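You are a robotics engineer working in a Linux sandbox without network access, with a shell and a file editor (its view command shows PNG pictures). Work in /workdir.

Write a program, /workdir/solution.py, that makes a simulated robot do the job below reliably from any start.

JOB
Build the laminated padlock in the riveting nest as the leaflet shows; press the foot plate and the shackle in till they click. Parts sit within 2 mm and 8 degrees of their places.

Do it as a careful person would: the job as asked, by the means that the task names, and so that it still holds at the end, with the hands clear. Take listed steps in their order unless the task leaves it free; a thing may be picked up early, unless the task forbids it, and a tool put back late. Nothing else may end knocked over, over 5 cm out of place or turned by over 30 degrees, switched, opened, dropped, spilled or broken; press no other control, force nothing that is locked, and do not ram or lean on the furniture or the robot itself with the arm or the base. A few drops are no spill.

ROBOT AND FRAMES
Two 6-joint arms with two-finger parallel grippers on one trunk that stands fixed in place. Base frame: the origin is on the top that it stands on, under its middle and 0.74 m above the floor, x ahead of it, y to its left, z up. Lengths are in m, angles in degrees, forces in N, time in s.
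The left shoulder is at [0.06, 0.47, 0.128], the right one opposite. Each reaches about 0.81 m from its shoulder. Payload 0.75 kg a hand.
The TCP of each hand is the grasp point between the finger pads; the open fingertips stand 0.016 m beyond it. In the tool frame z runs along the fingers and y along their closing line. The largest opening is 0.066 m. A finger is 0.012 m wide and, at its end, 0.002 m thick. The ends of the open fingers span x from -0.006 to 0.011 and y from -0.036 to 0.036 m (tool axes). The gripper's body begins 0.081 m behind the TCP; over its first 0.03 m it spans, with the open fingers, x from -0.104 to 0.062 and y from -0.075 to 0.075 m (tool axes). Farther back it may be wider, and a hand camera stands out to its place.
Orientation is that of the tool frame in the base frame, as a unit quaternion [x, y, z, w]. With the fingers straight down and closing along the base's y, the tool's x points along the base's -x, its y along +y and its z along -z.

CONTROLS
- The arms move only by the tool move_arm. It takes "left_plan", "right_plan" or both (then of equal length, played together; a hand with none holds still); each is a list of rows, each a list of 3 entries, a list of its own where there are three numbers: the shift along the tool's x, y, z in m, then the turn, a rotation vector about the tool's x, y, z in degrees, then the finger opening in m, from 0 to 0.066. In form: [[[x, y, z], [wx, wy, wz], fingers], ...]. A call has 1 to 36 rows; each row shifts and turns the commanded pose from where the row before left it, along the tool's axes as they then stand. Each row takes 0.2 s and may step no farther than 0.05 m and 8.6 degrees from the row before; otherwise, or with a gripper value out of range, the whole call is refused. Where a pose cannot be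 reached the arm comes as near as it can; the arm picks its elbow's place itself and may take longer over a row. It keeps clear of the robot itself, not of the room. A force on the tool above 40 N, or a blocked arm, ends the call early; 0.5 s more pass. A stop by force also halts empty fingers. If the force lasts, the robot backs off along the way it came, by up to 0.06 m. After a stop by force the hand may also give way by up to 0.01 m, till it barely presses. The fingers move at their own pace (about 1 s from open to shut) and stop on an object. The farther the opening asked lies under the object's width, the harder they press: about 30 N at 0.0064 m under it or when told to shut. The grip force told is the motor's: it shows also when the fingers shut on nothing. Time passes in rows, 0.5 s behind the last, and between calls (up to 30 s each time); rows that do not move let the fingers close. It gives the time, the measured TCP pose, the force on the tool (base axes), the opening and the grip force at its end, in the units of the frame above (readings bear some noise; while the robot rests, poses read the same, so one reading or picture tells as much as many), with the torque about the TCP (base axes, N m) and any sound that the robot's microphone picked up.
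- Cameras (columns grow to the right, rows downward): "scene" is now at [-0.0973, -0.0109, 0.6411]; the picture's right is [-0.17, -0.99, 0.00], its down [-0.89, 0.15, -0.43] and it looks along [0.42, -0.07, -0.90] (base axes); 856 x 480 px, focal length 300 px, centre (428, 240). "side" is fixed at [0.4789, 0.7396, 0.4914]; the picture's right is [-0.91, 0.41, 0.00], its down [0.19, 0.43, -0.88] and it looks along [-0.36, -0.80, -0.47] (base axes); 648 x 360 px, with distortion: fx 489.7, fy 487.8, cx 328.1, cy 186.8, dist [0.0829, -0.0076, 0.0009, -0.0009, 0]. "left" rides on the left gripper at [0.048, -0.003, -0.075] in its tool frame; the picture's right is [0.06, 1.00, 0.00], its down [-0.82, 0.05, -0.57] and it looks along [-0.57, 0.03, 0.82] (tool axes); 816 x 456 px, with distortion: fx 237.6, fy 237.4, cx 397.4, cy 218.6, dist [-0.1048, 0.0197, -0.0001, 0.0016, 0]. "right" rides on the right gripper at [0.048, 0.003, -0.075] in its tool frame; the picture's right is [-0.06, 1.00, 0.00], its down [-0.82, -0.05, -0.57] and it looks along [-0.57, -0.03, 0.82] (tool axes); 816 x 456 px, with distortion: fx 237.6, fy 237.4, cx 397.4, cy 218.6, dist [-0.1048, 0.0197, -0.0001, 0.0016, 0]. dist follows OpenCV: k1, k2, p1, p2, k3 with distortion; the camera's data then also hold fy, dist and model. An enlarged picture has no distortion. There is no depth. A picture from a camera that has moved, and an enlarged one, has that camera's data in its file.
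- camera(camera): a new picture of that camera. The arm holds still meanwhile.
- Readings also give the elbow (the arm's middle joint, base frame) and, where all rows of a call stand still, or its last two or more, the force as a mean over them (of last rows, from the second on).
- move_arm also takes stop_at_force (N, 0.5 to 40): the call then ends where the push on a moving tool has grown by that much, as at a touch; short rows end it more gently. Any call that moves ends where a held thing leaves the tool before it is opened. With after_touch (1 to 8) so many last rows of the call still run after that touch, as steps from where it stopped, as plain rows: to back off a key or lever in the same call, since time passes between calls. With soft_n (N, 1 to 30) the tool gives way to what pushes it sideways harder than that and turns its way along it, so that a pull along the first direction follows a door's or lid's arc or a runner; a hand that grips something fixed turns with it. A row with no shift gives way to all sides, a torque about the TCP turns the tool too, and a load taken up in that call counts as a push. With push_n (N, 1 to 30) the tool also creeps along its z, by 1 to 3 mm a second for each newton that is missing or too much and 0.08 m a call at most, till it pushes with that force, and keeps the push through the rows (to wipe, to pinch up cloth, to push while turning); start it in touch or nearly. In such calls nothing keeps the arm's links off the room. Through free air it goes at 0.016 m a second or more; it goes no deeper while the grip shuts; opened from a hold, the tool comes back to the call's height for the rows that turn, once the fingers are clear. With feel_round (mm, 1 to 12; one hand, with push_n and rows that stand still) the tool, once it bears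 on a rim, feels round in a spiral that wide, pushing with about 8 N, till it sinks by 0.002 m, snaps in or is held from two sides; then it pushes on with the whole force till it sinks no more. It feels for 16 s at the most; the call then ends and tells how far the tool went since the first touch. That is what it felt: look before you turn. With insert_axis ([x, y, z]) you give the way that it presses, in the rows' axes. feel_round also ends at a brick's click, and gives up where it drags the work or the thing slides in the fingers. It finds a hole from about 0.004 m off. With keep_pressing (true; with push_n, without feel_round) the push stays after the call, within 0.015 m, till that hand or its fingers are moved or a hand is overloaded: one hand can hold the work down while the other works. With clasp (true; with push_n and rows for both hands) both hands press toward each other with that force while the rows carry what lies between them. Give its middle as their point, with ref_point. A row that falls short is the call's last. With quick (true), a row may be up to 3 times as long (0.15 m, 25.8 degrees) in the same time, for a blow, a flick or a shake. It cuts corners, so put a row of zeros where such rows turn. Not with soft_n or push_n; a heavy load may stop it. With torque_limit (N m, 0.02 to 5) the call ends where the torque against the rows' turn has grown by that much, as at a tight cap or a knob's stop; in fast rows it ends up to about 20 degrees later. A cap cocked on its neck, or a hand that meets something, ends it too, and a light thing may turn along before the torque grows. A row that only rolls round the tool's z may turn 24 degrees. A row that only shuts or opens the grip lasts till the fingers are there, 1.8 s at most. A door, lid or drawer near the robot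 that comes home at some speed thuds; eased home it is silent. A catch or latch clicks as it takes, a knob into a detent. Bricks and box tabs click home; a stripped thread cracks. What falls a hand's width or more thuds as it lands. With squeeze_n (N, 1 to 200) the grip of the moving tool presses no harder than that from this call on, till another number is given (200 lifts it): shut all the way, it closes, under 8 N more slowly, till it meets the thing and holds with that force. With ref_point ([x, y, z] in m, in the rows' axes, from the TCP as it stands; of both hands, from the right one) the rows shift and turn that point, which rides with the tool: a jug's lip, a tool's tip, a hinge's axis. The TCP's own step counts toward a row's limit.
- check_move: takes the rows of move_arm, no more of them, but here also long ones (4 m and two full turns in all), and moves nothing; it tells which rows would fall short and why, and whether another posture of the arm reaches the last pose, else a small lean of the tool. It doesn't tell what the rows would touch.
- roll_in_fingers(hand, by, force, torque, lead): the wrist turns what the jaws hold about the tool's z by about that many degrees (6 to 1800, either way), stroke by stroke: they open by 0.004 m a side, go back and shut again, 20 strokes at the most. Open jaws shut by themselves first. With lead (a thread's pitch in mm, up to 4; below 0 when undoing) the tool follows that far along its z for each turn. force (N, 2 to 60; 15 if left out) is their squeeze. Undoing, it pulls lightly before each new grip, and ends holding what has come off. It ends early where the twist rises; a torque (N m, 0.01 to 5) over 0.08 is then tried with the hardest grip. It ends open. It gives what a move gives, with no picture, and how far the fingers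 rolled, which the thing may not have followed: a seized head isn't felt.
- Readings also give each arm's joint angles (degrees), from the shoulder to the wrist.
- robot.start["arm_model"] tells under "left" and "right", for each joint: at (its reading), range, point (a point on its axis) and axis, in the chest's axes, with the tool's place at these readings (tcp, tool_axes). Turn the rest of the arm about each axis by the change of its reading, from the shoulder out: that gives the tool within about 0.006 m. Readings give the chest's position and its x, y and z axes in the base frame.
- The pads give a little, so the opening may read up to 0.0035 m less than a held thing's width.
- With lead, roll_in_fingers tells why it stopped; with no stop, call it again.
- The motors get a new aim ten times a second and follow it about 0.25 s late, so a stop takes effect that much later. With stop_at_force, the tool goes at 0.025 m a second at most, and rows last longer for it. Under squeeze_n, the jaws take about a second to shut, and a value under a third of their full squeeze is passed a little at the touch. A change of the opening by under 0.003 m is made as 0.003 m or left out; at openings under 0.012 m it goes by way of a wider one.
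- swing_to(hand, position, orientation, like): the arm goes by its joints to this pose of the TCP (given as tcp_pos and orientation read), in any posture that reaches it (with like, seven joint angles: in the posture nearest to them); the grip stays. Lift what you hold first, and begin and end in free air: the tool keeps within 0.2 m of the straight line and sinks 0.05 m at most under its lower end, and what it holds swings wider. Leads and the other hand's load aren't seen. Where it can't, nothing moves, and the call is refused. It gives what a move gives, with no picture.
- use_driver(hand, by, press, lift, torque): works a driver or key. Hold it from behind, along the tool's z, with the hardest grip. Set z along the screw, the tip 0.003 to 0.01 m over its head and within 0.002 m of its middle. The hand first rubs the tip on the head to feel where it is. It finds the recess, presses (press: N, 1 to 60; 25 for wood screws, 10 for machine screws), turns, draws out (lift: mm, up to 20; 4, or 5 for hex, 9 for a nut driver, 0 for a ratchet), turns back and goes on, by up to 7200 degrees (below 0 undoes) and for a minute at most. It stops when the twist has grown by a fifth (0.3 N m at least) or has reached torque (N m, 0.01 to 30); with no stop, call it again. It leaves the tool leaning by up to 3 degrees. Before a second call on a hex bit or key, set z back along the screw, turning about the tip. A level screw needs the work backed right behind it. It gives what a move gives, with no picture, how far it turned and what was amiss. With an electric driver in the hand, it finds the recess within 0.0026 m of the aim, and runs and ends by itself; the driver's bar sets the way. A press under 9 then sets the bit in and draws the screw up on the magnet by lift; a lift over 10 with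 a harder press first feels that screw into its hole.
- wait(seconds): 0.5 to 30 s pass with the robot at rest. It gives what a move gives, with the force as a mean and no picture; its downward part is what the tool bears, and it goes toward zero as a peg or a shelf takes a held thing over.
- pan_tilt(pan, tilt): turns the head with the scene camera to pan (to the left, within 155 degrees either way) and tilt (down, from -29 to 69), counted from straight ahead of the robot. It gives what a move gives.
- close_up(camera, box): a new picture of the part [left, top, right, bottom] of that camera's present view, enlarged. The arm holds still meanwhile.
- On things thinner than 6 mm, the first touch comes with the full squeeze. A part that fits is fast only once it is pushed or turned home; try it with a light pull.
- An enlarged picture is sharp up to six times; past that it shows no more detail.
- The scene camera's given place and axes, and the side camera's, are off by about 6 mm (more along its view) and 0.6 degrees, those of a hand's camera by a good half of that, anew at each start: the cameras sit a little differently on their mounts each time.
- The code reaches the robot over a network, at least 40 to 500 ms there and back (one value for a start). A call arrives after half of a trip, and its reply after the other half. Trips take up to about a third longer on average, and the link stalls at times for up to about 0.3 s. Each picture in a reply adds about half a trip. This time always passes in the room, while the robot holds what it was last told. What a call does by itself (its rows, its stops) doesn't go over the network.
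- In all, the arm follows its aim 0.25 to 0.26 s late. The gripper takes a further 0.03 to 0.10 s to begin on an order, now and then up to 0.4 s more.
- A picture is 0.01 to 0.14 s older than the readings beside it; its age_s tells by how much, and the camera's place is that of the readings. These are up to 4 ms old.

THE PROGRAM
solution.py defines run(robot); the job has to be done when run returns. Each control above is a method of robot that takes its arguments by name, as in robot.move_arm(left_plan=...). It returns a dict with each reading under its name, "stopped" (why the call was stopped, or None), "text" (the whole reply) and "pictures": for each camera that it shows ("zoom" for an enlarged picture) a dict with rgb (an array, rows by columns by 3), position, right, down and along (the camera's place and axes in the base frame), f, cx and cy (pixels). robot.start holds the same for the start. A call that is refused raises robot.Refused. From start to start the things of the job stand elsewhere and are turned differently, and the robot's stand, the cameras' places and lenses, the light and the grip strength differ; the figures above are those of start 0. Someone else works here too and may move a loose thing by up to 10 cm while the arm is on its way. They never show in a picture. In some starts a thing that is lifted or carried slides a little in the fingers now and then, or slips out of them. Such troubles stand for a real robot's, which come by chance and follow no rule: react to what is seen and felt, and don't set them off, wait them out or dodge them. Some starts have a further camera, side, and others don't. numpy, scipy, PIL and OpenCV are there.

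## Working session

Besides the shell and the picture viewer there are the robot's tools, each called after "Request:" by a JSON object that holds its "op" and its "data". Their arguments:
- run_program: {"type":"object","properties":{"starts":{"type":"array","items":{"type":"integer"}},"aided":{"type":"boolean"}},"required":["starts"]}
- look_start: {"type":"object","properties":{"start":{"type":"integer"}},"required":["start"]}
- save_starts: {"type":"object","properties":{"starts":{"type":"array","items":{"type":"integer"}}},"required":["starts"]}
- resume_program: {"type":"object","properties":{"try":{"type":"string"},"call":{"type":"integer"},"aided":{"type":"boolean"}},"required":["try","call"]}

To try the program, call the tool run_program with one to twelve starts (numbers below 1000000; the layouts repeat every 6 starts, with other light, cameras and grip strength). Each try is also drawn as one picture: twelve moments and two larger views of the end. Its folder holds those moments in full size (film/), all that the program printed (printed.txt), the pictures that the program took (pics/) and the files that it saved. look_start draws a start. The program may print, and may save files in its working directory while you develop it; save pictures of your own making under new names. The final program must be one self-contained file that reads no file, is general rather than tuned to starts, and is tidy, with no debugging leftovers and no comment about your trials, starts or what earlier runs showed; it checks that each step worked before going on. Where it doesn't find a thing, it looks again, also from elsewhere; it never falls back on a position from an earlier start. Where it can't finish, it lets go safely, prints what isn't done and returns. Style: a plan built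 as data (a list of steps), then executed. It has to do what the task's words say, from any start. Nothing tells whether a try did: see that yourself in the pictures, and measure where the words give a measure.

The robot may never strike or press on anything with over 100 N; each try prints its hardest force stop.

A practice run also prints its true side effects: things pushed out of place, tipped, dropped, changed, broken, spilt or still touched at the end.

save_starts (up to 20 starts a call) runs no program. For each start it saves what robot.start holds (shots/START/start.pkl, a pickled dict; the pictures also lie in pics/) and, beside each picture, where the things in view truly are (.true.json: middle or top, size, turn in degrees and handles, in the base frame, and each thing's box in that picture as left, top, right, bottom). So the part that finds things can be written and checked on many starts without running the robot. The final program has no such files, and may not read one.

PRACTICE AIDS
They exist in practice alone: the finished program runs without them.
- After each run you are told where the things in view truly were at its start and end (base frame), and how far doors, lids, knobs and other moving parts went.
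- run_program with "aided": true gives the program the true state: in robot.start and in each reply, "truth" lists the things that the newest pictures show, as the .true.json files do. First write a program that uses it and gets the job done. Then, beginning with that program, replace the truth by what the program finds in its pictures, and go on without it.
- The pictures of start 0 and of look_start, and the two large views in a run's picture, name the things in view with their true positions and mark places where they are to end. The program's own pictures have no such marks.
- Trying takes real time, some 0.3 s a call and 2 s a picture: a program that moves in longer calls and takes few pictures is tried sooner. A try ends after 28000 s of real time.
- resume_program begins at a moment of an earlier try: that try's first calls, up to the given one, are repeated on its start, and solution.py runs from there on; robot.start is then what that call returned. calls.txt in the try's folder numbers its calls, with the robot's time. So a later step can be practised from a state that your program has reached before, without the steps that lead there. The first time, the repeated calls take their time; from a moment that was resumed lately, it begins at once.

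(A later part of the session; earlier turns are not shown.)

View /workdir/w/m.png

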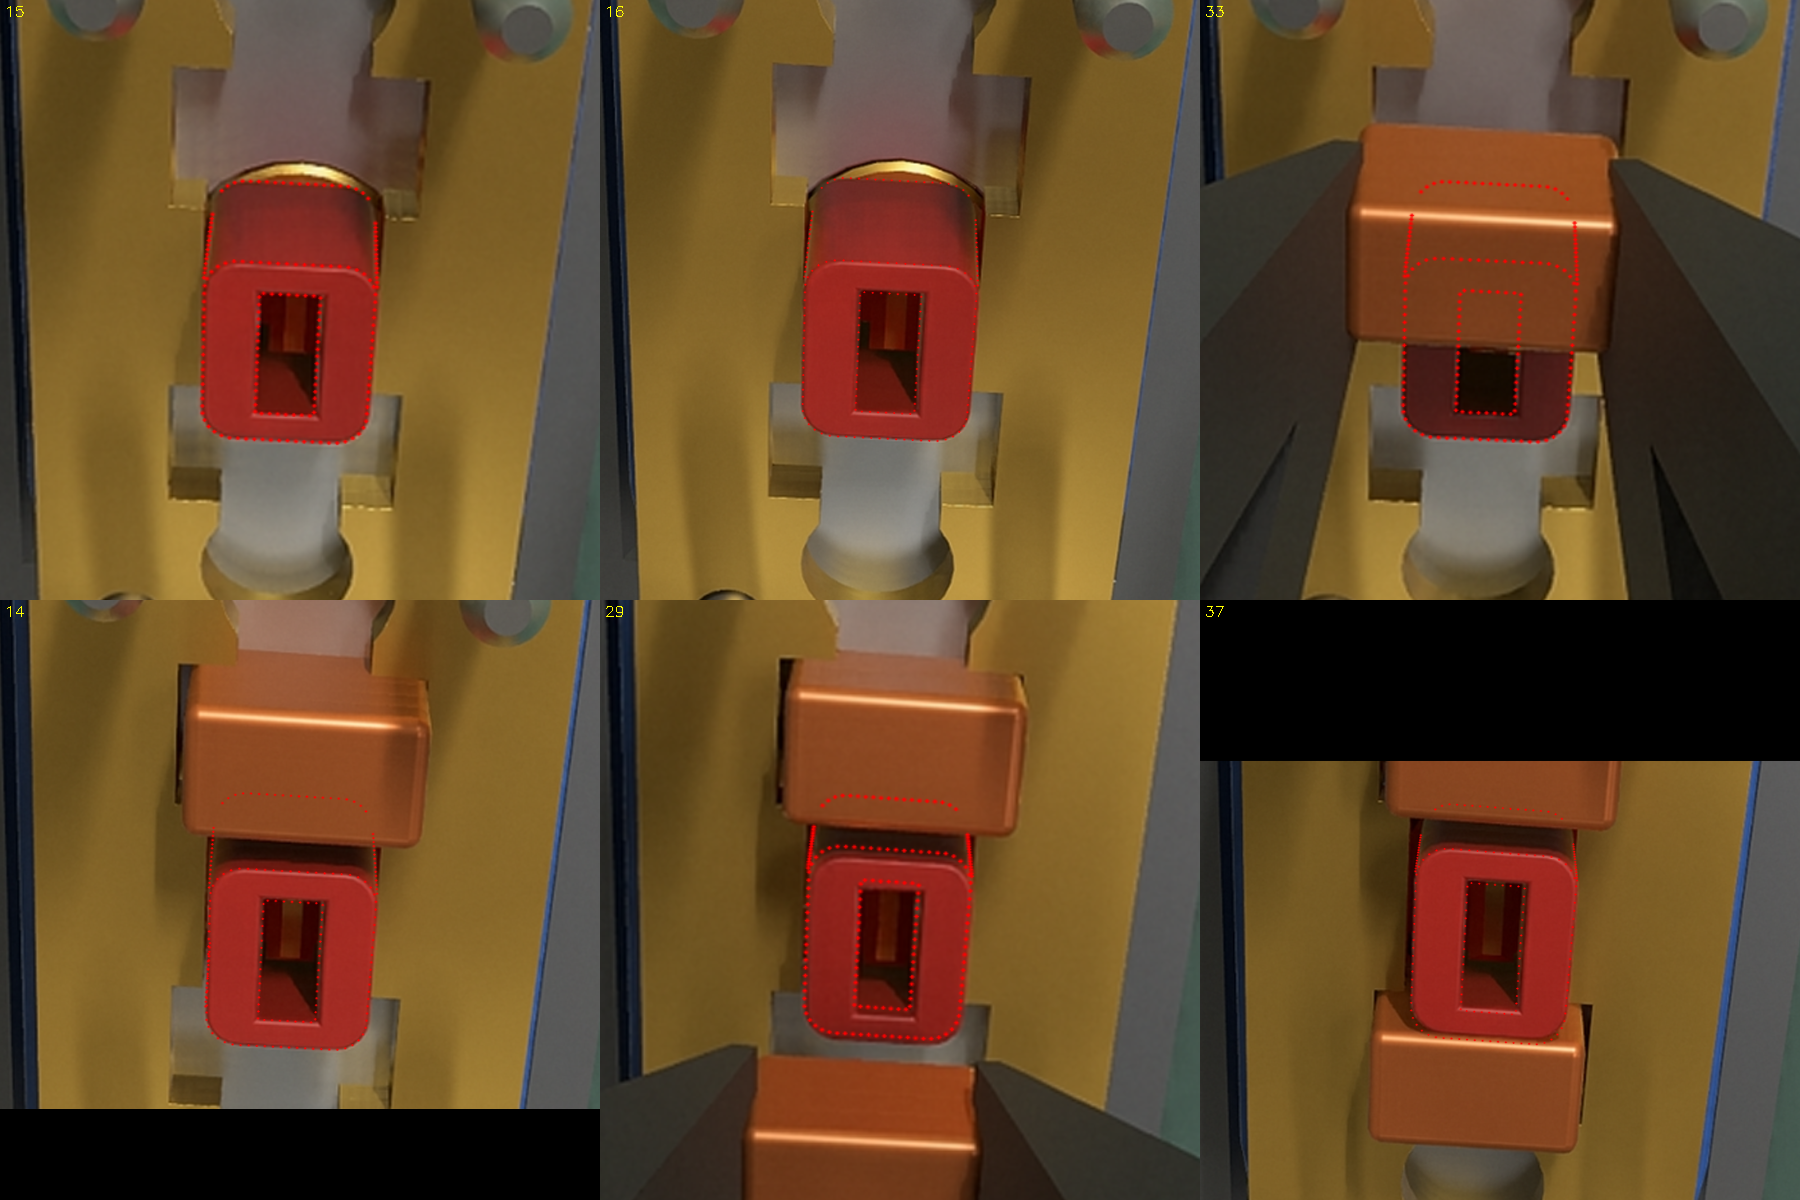

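```bash
cd /workdir && ls && cat mk.sh && wc -l src/*.py w/p0.py w/dev.py && cat src/a_geom.py src/b_shapes.py
```

```text
mk.sh
pics
runs
shots
solution.py
src
start0
w
#!/bin/bash
# usage: mk.sh file...   (library + dev hooks + experiment)
cd /workdir; cat src/[a-e]_*.py w/dev.py "$@" > solution.py; python3 -c "import ast;ast.parse(open('solution.py').read())"
   85 src/a_geom.py
  152 src/b_shapes.py
  141 src/c_vision.py
  200 src/d_arm.py
  138 w/p0.py
   31 w/dev.py
  747 total
"""Builds the laminated padlock in the riveting nest.

Lengths are in mm and angles in degrees. A pose is a 4 x 4 matrix. A part's frame lies in
the middle of its underside, with z up and x along the lock. A hand's frame lies between
its fingertips, with z up the fingers, x toward its camera and y along the closing line.
"""
from dataclasses import dataclass

import cv2
import numpy as np
from scipy.spatial import ConvexHull
from scipy.spatial.transform import Rotation


# ---------------------------------------------------------------- geometry

def frame(place=(0, 0, 0), turn=(0, 0, 0)):
    """The pose with this place and this rotation vector."""
    pose = np.eye(4)
    pose[:3, :3] = cv2.Rodrigues(np.radians(np.array(turn, float)))[0]
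    pose[:3, 3] = place
    return pose


def upright(x=0.0, y=0.0, z=0.0, yaw=0.0):
    return frame((x, y, z), (0, 0, yaw))


def from_axes(axes, place):
    pose = frame(place)
    pose[:3, :3] = Rotation.from_matrix(axes).as_matrix()
    return pose


def inverse(pose):
    return np.linalg.inv(pose)


def carry(pose, points):
    return np.asarray(points, float) @ pose[:3, :3].T + pose[:3, 3]


def twist(pose):
    """Place and rotation vector of a pose, as six numbers."""
    return np.r_[pose[:3, 3], Rotation.from_matrix(pose[:3, :3]).as_rotvec(degrees=True)]


def gap(pose, goal):
    """Shift and turn from one pose to another, in the axes that both are given in."""
    return np.r_[goal[:3, 3] - pose[:3, 3], twist(goal @ inverse(pose))[3:]]


def yaw_of(pose):
    return np.degrees(np.arctan2(pose[1, 0], pose[0, 0]))


def tilt_of(pose):
    return np.degrees(np.arccos(np.clip(pose[2, 2], -1, 1)))


def wrap(angle, period=360):
    return (angle + period / 2) % period - period / 2


def unit(vectors):
    return vectors / (np.linalg.norm(vectors, axis=-1, keepdims=True) + 1e-12)


def corners(low, high):
    return np.array([(x, y, z) for x in (low[0], high[0]) for y in (low[1], high[1])
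                     for z in (low[2], high[2])], float)


def hidden(points, eye, solids):
    """Which points lie behind one of the convex solids (given by their corners)."""
    out = np.zeros(len(points), bool)
    for solid in solids:
        faces = ConvexHull(solid).equations
        rate = (eye - points) @ faces[:, :3].T + 1e-12
        cross = -(points @ faces[:, :3].T + faces[:, 3]) / rate
        enter = np.where(rate < 0, cross, 0).max(axis=1)
        out |= enter < np.where(rate > 0, cross, 1).min(axis=1)
    return out


# ---------------------------------------------------------------- what the things look like
# An edge sample is a row: point (3), direction (3), normal of the face that has to look at
# the camera (3), radius (1; not zero for the outline of a round bar along that direction).

def outline(a, b, r=0.0, x=0.0, y=0.0, step=1.0):
    """Points and directions round a rounded rectangle with half sides a and b."""
    arc = np.linspace(0, np.pi / 2, 16)
    ring = np.vstack([np.c_[x + sx * (a - r) + r * np.cos(arc + k * np.pi / 2),
                            y + sy * (b - r) + r * np.sin(arc + k * np.pi / 2)]
                      for k, (sx, sy) in enumerate([(1, 1), (-1, 1), (-1, -1), (1, -1)])])
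    legs = np.roll(ring, -1, axis=0) - ring
    run = np.r_[0, np.cumsum(np.linalg.norm(legs, axis=1))]
    count = 4 * max(3, round(run[-1] / step / 4))
    at = (np.arange(count) + 0.5) * run[-1] / count
    leg = np.searchsorted(run, at) - 1
    along = unit(legs[leg])
    return ring[leg] + along * (at - run[leg])[:, None], along


def depth_in(points, a, b, r=0.0, x=0.0, y=0.0):
    over = np.abs(points - (x, y)) - (a - r, b - r)
    return r - np.linalg.norm(np.maximum(over, 0), axis=1) - np.minimum(over.max(axis=1), 0)


def rim(z, *boxes, step=1.0, side=False):
    """The level edge round the union of rounded rectangles; with side, as a lower edge."""
    rows = []
    for box in boxes:
        points, along = outline(*box, step=step)
        free = np.all([depth_in(points, *other) < 0.01 for other in boxes], axis=0)
        flat = np.zeros(len(points))
        normal = np.c_[along[:, 1], -along[:, 0], flat] if side else np.c_[flat, flat, flat + 1]
        rows.append(np.c_[points, flat + z, along, flat, normal, flat][free])
    return np.vstack(rows)


def disc(r, x=0.0, y=0.0):
    return r, r, r, x, y


def bar(path, r, normal=(0, 0, 0)):
    """Both outlines of a round bar; with a normal, of the quarter that faces that way."""
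    along = unit(np.gradient(path, axis=0))
    return np.vstack([np.c_[path, along, np.tile(np.r_[normal, side * r], (len(path), 1))]
                      for side in (1, -1)])


def uprights(a, b, r, low, high, step=1.0, quarter=True):
    """Upright bars in the four corners of a rounded rectangle."""
    z = np.arange(low + step / 2, high, step)
    return np.vstack([bar(np.c_[0 * z + sx * (a - r), 0 * z + sy * (b - r), z], r,
                          quarter * unit(np.array([sx, sy, 0.0])))
                      for sx in (1, -1) for sy in (1, -1)])


@dataclass
class Shape:
    size: tuple         # length along the lock, width, height
    level: float        # height of its plainest face
    colour: str
    spots: list         # points that show its colour
    edges: np.ndarray

    def box(self, margin=0.0):
        a, b, h = self.size
        return corners((-a / 2 - margin, -b / 2 - margin, 0), (a / 2 + margin, b / 2 + margin, h))

    def seen_from(self, eye):
        """Points and directions of the edges that face an eye."""
        points, along, normal, radius = np.split(self.edges, [3, 6, 9], axis=1)
        sight = unit(eye - points)
        across = unit(np.cross(along, sight))
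        facing = np.where(radius[:, 0] == 0, (normal * sight).sum(axis=1) > 0.15,
                          (normal * across * np.sign(radius)).sum(axis=1)
                          >= 0.7 * np.linalg.norm(normal, axis=1))
        return (points + radius * across)[facing], along[facing]


def mirrored(*points):
    return [(sx * x, sy * y, z) for x, y, z in points for sx in (1, -1) for sy in (1, -1)]


BLANK = (32, 16, 8)
RIVETS = [(x, y) for x in (25, -25) for y in (10, -10)]
BORE = [disc(7.4), (2.5, 10)]
POCKETS = [(7, 5.2), (20, 3.9), (4.2, 7.2, 0, 10.4), (4.2, 7.2, 0, -10.4), disc(5.1, 20), disc(5.1, -20)]
LEG_HOLES = [disc(5.1, 20), disc(5.1, -20)]


def plate(colour, cutouts):
    return Shape((64, 32, 4), 4, colour, mirrored((8, 13, 4), (17, 11, 4), (28.5, 3, 4)), np.vstack(
        [rim(4, BLANK, step=1.5), rim(4, *cutouts), rim(4, *[disc(2.57, *at) for at in RIVETS])]))


def rivets(low):
    return np.vstack([rim(43.4, *[disc(1.15, *at) for at in RIVETS]),
                      uprights(27.25, 12.25, 2.25, low, 41, step=3, quarter=False)])


def bow():
    arc, leg = np.radians(np.arange(2, 180, 4)), np.arange(22, 48.5, 1.5)
    return bar(np.vstack([np.c_[0 * leg + 20, 0 * leg, leg],
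                          np.c_[20 * np.cos(arc), 0 * arc, 49 + 20 * np.sin(arc)],
                          np.c_[0 * leg - 20, 0 * leg, leg[::-1]]]), 4.75)


CORE = [disc(6.9), (2, 9.5)]
SHAPES = {
    "nest": Shape((122, 74, 19), 19, "dark", mirrored((20, 22.5, 19), (38.5, 10, 19)), np.vstack(
        [rim(19, (41, 25), step=2), rim(19, (36, 20), step=2),
         rim(18.7, *[disc(5.5, x, y) for x in (52, -52) for y in (27, -27)], step=2)])),
    "bumper": Shape((69, 37, 12), 12, "blue", mirrored((15, 4, 2.5), (20, 17.4, 12)), np.vstack(
        [rim(12, (34.5, 18.5, 10.5), step=1.5), rim(12, (32.55, 16.55, 8.6), step=1.5), rim(2.5, disc(7))])),
    "foot plate": Shape((64, 32, 43.4), 4, "grey", mirrored((4, 4, 4), (12, 10, 4), (18, 3, 4)),
                        np.vstack([rim(4, BLANK), rivets(7)])),
    "bore plate": plate("grey", BORE),
    "latch plate": plate("gold", POCKETS),
    "shackle plate": plate("dark", LEG_HOLES),
    "core": Shape((14, 19, 21), 16, "gold", mirrored((1, 4, 16), (4, 3, 16)), np.vstack(
        [rim(15.7, *CORE, step=0.6), rim(0.8, *CORE, step=0.6, side=True),
         uprights(2, 9.5, 0.05, 1, 15, step=0.8)])),
    "cam": Shape((12, 10, 11), 11, "red", mirrored((2, 3.4, 11), (5, 1, 11)), np.vstack(
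        [rim(10.9, (5.9, 4.9, 1.9), step=0.5), rim(11, (4, 1.75), step=0.5),
         rim(0.1, (5.9, 4.9, 1.9), step=0.5, side=True), uprights(6, 5, 2, 1, 10, step=0.6)])),
    "dog": Shape((8, 14, 11), 11, "orange", mirrored((2, 2, 11), (2, 5, 11)), np.vstack(
        [rim(10.8, (3.8, 6.8, 0.5), step=0.5), rim(0.2, (3.8, 6.8, 0.5), step=0.5, side=True),
         uprights(4, 7, 0.7, 1, 10, step=0.6)])),
    "shackle": Shape((50, 10, 74), 50, "any", [(0, 0, 74)], bow()),
}


def finger(opening, side, margin=0.0):
    """Corners of one finger in the hand's frame."""
    inner = opening / 2 - 0.15
    return np.array([(x + np.sign(x) * margin, side * (inner + y), z)
                     for z, xs, ys in ((-margin, (-5, 5), (-margin, 1.7 + margin)),
                                       (60, (-26.6, 16.4), (6 - margin, 28.7 + margin)))
                     for x in xs for y in ys])


def fingers(opening):
    """The edges of both fingers that their camera sees against the background."""
    rows = []
    for side in (1, -1):
        c = finger(opening, side)
        for start, end, share, count in ((c[0], c[2], 1, 14), (c[0], c[4], 0.45, 24), (c[3], c[7], 0.4, 24)):
            points = start + np.linspace(0.1, 0.9, count)[:, None] * share * (end - start)
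            rows.append(np.c_[points, np.tile(np.r_[unit(end - start), 0, 0, 1, 0], (count, 1))])
    spots = [(0, side * (opening / 2 + 3), 12) for side in (1, -1)]
    return Shape((24, opening + 20, 20), 0, "dark", spots, np.vstack(rows))
```

```bash
cd /workdir && cat src/c_vision.py src/d_arm.py
```

```text
# ---------------------------------------------------------------- finding a shape in a picture

HUES = {"blue": (218, 25), "red": (0, 10), "orange": (23, 10), "gold": (43, 11)}


def colour_match(rgb, colour):
    """How well pixels agree with a colour's name, from 0 to 1."""
    hue, strength, _ = cv2.split(cv2.cvtColor(rgb.astype(np.float32), cv2.COLOR_RGB2HSV))
    if colour in HUES:
        middle, spread = HUES[colour]
        return np.exp(-0.5 * (wrap(hue - middle) / spread) ** 4) * np.clip(4 * strength - 0.8, 0, 1)
    if colour == "any":
        return np.ones_like(hue)
    return np.clip(2 - 7 * strength, 0, 1)


@dataclass
class Match:
    pose: np.ndarray    # of the shape, in the camera's frame
    score: float        # share of its edges that are there


class View:
    """An undistorted picture. Poses and solids are given in the camera's frame."""

    def __init__(self, picture):
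        self.rgb = np.ascontiguousarray(picture["rgb"])
        self.focal, self.centre = picture["f"], np.array([picture["cx"], picture["cy"]], float)
        level = max(float(np.median(self.rgb)), 30.0)
        self.tone = cv2.GaussianBlur(np.sqrt(self.rgb.astype(np.float32) * (90 / level) + 6), (0, 0), 0.8)

    def pixels(self, points):
        return points[..., :2] / points[..., 2:] * self.focal + self.centre

    def inside(self, pixels):
        return np.all((pixels > 2) & (pixels < np.array(self.rgb.shape[1::-1]) - 3), axis=-1)

    @staticmethod
    def sample(image, pixels):
        return cv2.remap(image, pixels.astype(np.float32), None, cv2.INTER_LINEAR,
                         borderMode=cv2.BORDER_REPLICATE)

    def search(self, shape, guess, reach, yaws, cell, solids=(), count=1):
        """The best placings of a shape within reach of a guess, in the plane it stands on."""
        eye = inverse(guess)[:3, 3]

        def flatten(points):
            return (eye + (points - eye) * (shape.level - eye[2]) / (points[:, 2:] - eye[2]))[:, :2] / cell

        stencils = []
        for yaw in yaws:
            turn = upright(yaw=yaw)
            points, along = shape.seen_from(carry(inverse(turn), eye))
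            at, ahead = flatten(carry(turn, points)), flatten(carry(turn, points + 0.1 * along))
            normal = (unit(ahead - at) @ (1j, -1)) ** 2
            stencils.append((np.rint(at).astype(int), normal, np.rint(flatten(carry(turn, shape.spots))).astype(int)))
        pad = max(np.abs(np.vstack([at, spots])).max() for at, _, spots in stencils) + 1
        steps = int(np.ceil(reach / cell))
        x, y = np.meshgrid(*2 * [np.arange(-steps - pad, steps + pad + 1) * cell])
        plane = carry(guess, np.dstack([x, y, 0 * x + shape.level]))
        pixels = self.pixels(plane)
        blur = 0.4 * cell * self.focal / guess[2, 3]
        tone = self.sample(cv2.GaussianBlur(self.tone, (0, 0), blur) if blur > 0.8 else self.tone, pixels)
        slope = ((np.gradient(tone, axis=1) + 1j * np.gradient(tone, axis=0)) ** 2).sum(axis=2)
        shown = self.inside(pixels) & ~hidden(plane.reshape(-1, 3), np.zeros(3), solids).reshape(x.shape)
        slope *= shown / (np.abs(slope) + 0.06)
        field = cv2.GaussianBlur(np.dstack([slope.real, slope.imag]).astype(np.float32), (0, 0), 0.8)
        tint = np.where(shown, colour_match(self.sample(self.rgb, pixels), shape.colour), 0.5)
        scores, side = [], 2 * steps + 1
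        for at, normal, spots in stencils:
            stencil = np.zeros((2 * pad + 1, 2 * pad + 1, 2), np.float32)
            np.add.at(stencil, (at[:, 1] + pad, at[:, 0] + pad), np.c_[normal.real, normal.imag] / len(at))
            colour = np.mean([tint[v:v + side, u:u + side] for u, v in spots + pad], axis=0)
            scores.append(cv2.matchTemplate(field, stencil, cv2.TM_CCORR) * (0.4 + 0.6 * colour))
        scores, found = np.array(scores), []
        apart = int(min(shape.size[:2]) / 2 / cell)
        for _ in range(count):
            k, v, u = np.unravel_index(np.argmax(scores), scores.shape)
            place = upright((u - steps) * cell, (v - steps) * cell, 0, yaws[k])
            found.append(Match(guess @ place, float(scores[k, v, u])))
            scores[:, max(v - apart, 0):v + apart + 1, max(u - apart, 0):u + apart + 1] = 0
        return found

    def edge_offsets(self, pixels, normals, reach):
        """Distance along each normal to the likeliest edge, and how plain that edge is."""
        steps = np.arange(-reach - 1, reach + 2)
        line = pixels[:, None] + normals[:, None] * steps[:, None]
        tone = sum(self.sample(self.tone, line + k * normals[:, None, ::-1] * (1, -1)) for k in (-2, 0, 2))
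        slope = np.linalg.norm(tone[:, 2:] - tone[:, :-2], axis=2) / 6
        before, here, after = slope[:, :-2], slope[:, 1:-1], slope[:, 2:]
        peaks = np.sqrt(here) * (here > before) * (here >= after)
        best = np.argmax(peaks * np.exp(-0.5 * (steps[2:-2] / (0.6 * reach)) ** 2), axis=1)
        a, b, c, peak = (values[np.arange(len(best)), best] for values in (before, here, after, peaks))
        offset = steps[2:-2][best] + np.clip(0.5 * (a - c) / np.minimum(a - 2 * b + c, -1e-6), -0.5, 0.5)
        return offset, (peak > 0) * b ** 2 / (b ** 2 + 0.1 ** 2)

    def fit(self, shape, guess, spread, solids=(), tries=24):
        """The best fit of a shape's edges near a guess.

        spread tells how far the guess may be off: three lengths and three angles in its own frame.
        """
        dice, middle = np.random.default_rng(0), np.array([0, 0, shape.level])
        ray = unit(inverse(guess)[:3, 3] - middle)
        best = Match(guess, 0.0)
        for k in range(tries):
            chance = dice.normal(size=6) * spread * (0.7 if k else 0)
            start = guess @ frame(middle + ray * chance[2] + np.r_[np.clip(chance[:2], -0.6, 0.6), 0], chance[3:])
            match = self.refine(shape, start @ frame(-middle), guess, spread, (2.5, 1.2, 0.7)[k % 3], solids)
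            best = max(best, match, key=lambda found: found.score)
        return best

    def refine(self, shape, pose, guess, spread, slack, solids):
        """Draws a shape's edges onto those of the picture that lie within slack of them."""
        stiffness = np.diag(1 / np.array(spread, float) ** 2)
        scale = self.focal / pose[2, 3]
        for reach in np.rint(np.geomspace(max(slack * scale, 4), 3, 7)).astype(int):
            points, along = shape.seen_from(inverse(pose)[:3, 3])
            seen = carry(pose, points)
            keep = self.inside(self.pixels(seen)) & ~hidden(seen, np.zeros(3), solids)
            if keep.sum() < 16:
                return Match(guess, 0.0)
            points, along = points[keep], along[keep]
            pixels = self.pixels(seen[keep])
            normals = unit(self.pixels(carry(pose, points + 0.01 * along)) - pixels)[:, ::-1] * (1, -1)
            offset, plain = self.edge_offsets(pixels, normals, reach)
            targets = pixels + normals * offset[:, None]
            for _ in range(3):
                seen = carry(pose, points)
                miss = ((targets - self.pixels(seen)) * normals).sum(axis=1)
                pull = np.c_[normals, -(normals * seen[:, :2]).sum(axis=1) / seen[:, 2]]
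                pull = (pull * self.focal / seen[:, 2:]) @ pose[:3, :3]
                jacobian = np.c_[pull, np.radians(np.cross(points, pull))]
                noise = max(reach / 3, 0.1 * scale)
                weight = plain / (1 + (miss / noise) ** 2) ** 2 / (3 * noise) ** 2
                step = np.linalg.solve(jacobian.T @ (jacobian * weight[:, None]) + stiffness,
                                       jacobian.T @ (weight * miss) - stiffness @ twist(inverse(guess) @ pose))
                pose = pose @ frame(step[:3], step[3:])
        strain = np.sum((twist(inverse(guess) @ pose) / spread) ** 2)
        return Match(pose, float(np.mean(plain * np.exp(-(miss / max(1.3, 0.25 * scale)) ** 2)) - 0.003 * strain))


# ---------------------------------------------------------------- the robot

HAND = frame((2.5, 0, 16), (180, 0, 0))     # the hand's frame in the tool's
WIDE = 66.0


class Link:
    """The robot with its latest readings."""

    def __init__(self, robot):
        self.robot, self.state, self.clicks = robot, dict(robot.start), 0

    def call(self, control, **arguments):
        reply = getattr(self.robot, control)(**arguments)
        self.state.update(reply)
        self.clicks += any(sound in str(reply.get("heard")) for sound in ("snap", "click"))
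        return reply

    def close_up(self, camera, lens, points):
        """An enlarged picture that takes in these points of the camera's frame."""
        matrix = np.array([[lens["f"], 0, lens["cx"]], [0, lens.get("fy", lens["f"]), lens["cy"]], [0, 0, 1]])
        bent = np.array(lens.get("dist", np.zeros(5)), float)
        pixels = cv2.projectPoints(points, np.zeros(3), np.zeros(3), matrix, bent)[0][:, 0]
        size = np.array(lens["rgb"].shape[1::-1], float) - 1
        half = size / 2 * np.clip((np.ptp(pixels, axis=0) / size).max(), 1 / 6, 0.95)
        middle = np.clip((pixels.min(axis=0) + pixels.max(axis=0)) / 2, half, size - half)
        box = np.maximum(np.r_[middle - half, middle + half], 0).tolist()
        return self.call("close_up", camera=camera, box=box)["pictures"]["zoom"]


def camera_pose(picture):
    return from_axes(np.c_[picture["right"], picture["down"], picture["along"]],
                     1000 * np.array(picture["position"]))


class Chain:
    """Where an arm's six joints put its hand."""
    JOINTS = [0, 1, 3, 4, 5, 6]

    def __init__(self, model, chest):
        self.home = np.array(model["at"])[self.JOINTS]
        self.points = 1000 * (np.array(model["point"])[self.JOINTS] + chest)
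        self.axes = unit(np.array(model["axis"])[self.JOINTS])
        self.hand = from_axes(np.array(model["tool_axes"]).T, 1000 * (np.array(model["tcp"]) + chest)) @ HAND

    def pose_and_rates(self, angles):
        pose, axes, points = np.eye(4), [], []
        for axis, point, turn in zip(self.axes, self.points, angles - self.home):
            axes.append(pose[:3, :3] @ axis)
            points.append(carry(pose, point))
            joint = frame(turn=axis * turn)
            joint[:3, 3] = point - joint[:3, :3] @ point
            pose = pose @ joint
        pose = pose @ self.hand
        return pose, np.c_[np.radians(np.cross(axes, pose[:3, 3] - points)), axes].T

    def pose(self, angles):
        return self.pose_and_rates(angles)[0]

    def solve(self, goal, angles):
        for _ in range(40):
            pose, rates = self.pose_and_rates(angles)
            step = np.linalg.solve(rates.T @ rates + 1e-4 * np.eye(6), rates.T @ gap(pose, goal))
            angles = angles + step / max(1, np.abs(step).max() / 20)
            if np.abs(step).max() < 1e-4:
                break
        return angles

    def polar(self, pose):
        """Bearing and distance of a pose, seen from the shoulder."""
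        x, y = pose[:2, 3] - self.points[0, :2]
        return np.degrees(np.arctan2(y, x)), np.hypot(x, y)


class Arm:
    """One arm with its camera.

    Its joints sag, and stick till their aim is some way ahead of them. The arm keeps track of
    both, and of what its readings are off by, so that moves are given as true poses.
    """
    STILL = np.array([0.03, 0.04, 0.06, 0.15, 0.1, 0.15])       # smaller joint moves are left out
    RUN_UP = np.array([0.7, -1.3, -1.3, -1.6, 2.5, 1.5])        # straight up, with every joint sliding
    DOUBT = np.array([2, 0.7, 0.7, 3, 3, 3, 1, 1, 1.5, 0.6, 0.6, 0.6, 6, 6, 4])

    def __init__(self, link, name):
        self.link, self.name = link, name
        self.chain = Chain(link.state["arm_model"][name], np.array(link.state["chest position"]))
        self.lens = link.state["pictures"][name]
        self.mount = inverse(self.reading()) @ camera_pose(self.lens)
        self.error = np.zeros(15)       # of the six joints, the hand's pose and the shoulder's place
        self.sightings = []
        self.lead = np.zeros((2, 6))    # what each joint needs beyond the rule, going down and going up
        self.opening = WIDE
        self.aim = self.aim_for(self.angles(), np.zeros(6))

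    def reading(self):
        state = self.link.state
        return from_axes(Rotation.from_quat(state[self.name + "_orientation"]).as_matrix(),
                         1000 * np.array(state[self.name + "_tcp_pos"])) @ HAND

    def angles(self):
        return self.chain.solve(self.reading(), np.array(self.link.state[self.name + "_joint angles"])[Chain.JOINTS])

    def width(self):
        return 1000 * self.link.state[self.name + "_opening"]

    def pose(self, angles=None):
        joints, shift, turn, shoulder = np.split(self.error, [6, 9, 12])
        angles = self.angles() if angles is None else angles
        return frame(shoulder) @ self.chain.pose(angles + joints) @ frame(shift, turn)

    def solve(self, goal):
        """The joint readings that bring the hand to a pose."""
        joints, shift, turn, shoulder = np.split(self.error, [6, 9, 12])
        bearing = self.chain.polar(goal)[0]
        waist, roll = np.sign(self.chain.axes[[0, 5], 2]) * (bearing, wrap(yaw_of(goal) - bearing - 180))
        goal = frame(-shoulder) @ goal @ inverse(frame(shift, turn))
        return self.chain.solve(goal, np.array([waist, 10, 100, 0, 70, roll])) - joints

    def learn(self, seen, truly, spread):
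        """Takes in that what it sees at one pose truly stands at another, within this spread."""
        self.sightings.append((self.angles(), inverse(self.pose()) @ seen, truly, np.array(spread, float)))
        for _ in range(3):
            rows, misses = [np.diag(1 / self.DOUBT)], [-self.error / self.DOUBT]
            for angles, from_hand, place, allowed in self.sightings:
                hand = self.pose(angles)
                rates = np.c_[self.chain.pose_and_rates(angles + self.error[:6])[1],
                              np.kron(np.eye(2), hand[:3, :3]), np.eye(6, 3)]
                rates[:3] += np.radians(np.cross(rates[3:].T, hand[:3, :3] @ from_hand[:3, 3])).T
                miss = gap(hand @ from_hand, place)
                weight = 1 / np.sqrt(allowed ** 2 + (miss / 2) ** 2)
                rows.append(rates * weight[:, None])
                misses.append(miss * weight)
            self.error = self.error + np.linalg.lstsq(np.vstack(rows), np.hstack(misses), rcond=None)[0]

    def aim_for(self, angles, sense):
        """The aim that brings each joint to its angle going up (1) or down (-1), or holds it there (0)."""
        sag = -self.chain.pose_and_rates(angles)[1][2] * (0, 0.125, 0.09, 0, 0, 0)
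        slack = np.array([0.17, 0.05, 0.05, 0.12, 0.15, 0.2]) + 0.6 * np.abs(sag)
        return angles - sag + sense * slack + ((1 - sense) * self.lead[0] + (1 + sense) * self.lead[1]) / 2

    def swing(self, aim):
        tool = self.chain.pose(aim) @ inverse(HAND)
        self.aim = aim
        return self.link.call("swing_to", hand=self.name, position=(tool[:3, 3] / 1000).tolist(),
                              orientation=Rotation.from_matrix(tool[:3, :3]).as_quat().tolist(),
                              like=np.insert(aim, 2, 0).tolist())["stopped"]

    def go(self, angles, free=True):
        """Brings the joints to these readings. In free air it learns from how far they miss."""
        way = angles - self.angles()
        sense = np.sign(way) * (np.abs(way) > self.STILL)
        stopped = self.swing(self.aim_for(angles, sense))
        if free and not stopped:
            miss = np.clip(angles - self.angles(), -0.5, 0.5) * (np.abs(way) > 0.3)
            self.lead += 0.4 * miss * np.array([sense < 0, sense > 0])

    def move(self, goal, free=True):
        self.go(self.solve(goal), free)

    def rest(self):
        """Takes the strain off all joints where they stand."""
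        self.swing(self.aim_for(self.angles(), np.zeros(6)))

    def land(self, goal, within, tries=6):
        """Comes down to a pose with a run-up, till it is within these distances along the hand's axes."""
        angles = self.solve(goal)
        for _ in range(tries):
            self.go(angles + self.RUN_UP)
            self.go(angles)
            if np.all(np.abs(twist(inverse(goal) @ self.pose())[:3]) < within):
                return True
        return False

    def rows(self, steps, **options):
        """Plays shifts and turns, given in the hand's axes."""
        plan = [[(np.array(step[:3]) * (1, -1, -1) / 1000).tolist(), (np.array(step[3:]) * (1.0, -1, -1)).tolist(),
                 self.opening / 1000] for step in steps]
        return self.link.call("move_arm", **{self.name + "_plan": plan}, **options)

    def play(self, aims, **options):
        """Runs through a series of joint aims without stopping between them."""
        poses = [self.chain.pose(aim) @ inverse(HAND) for aim in [self.aim, *aims]]
        steps = [twist(inverse(before) @ after) for before, after in zip(poses, poses[1:])]
        plan = [[(step[:3] / 1000).tolist(), step[3:].tolist(), self.opening / 1000] for step in steps]
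        self.aim = aims[-1]
        return self.link.call("move_arm", **{self.name + "_plan": plan}, **options)

    def grip(self, opening, **options):
        self.opening = float(np.clip(opening, 0, WIDE))
        self.rows([np.zeros(6)], **options)

    def look(self, points):
        """A close-up of points given in the base frame, and the pose of the camera."""
        camera = self.pose() @ self.mount
        view = View(self.link.close_up(self.name, self.lens, carry(inverse(camera), points)))
        return view, self.pose() @ self.mount

    def finger_solids(self):
        return [carry(self.pose(), finger(self.width(), side, 0.7)) for side in (1, -1)]
```

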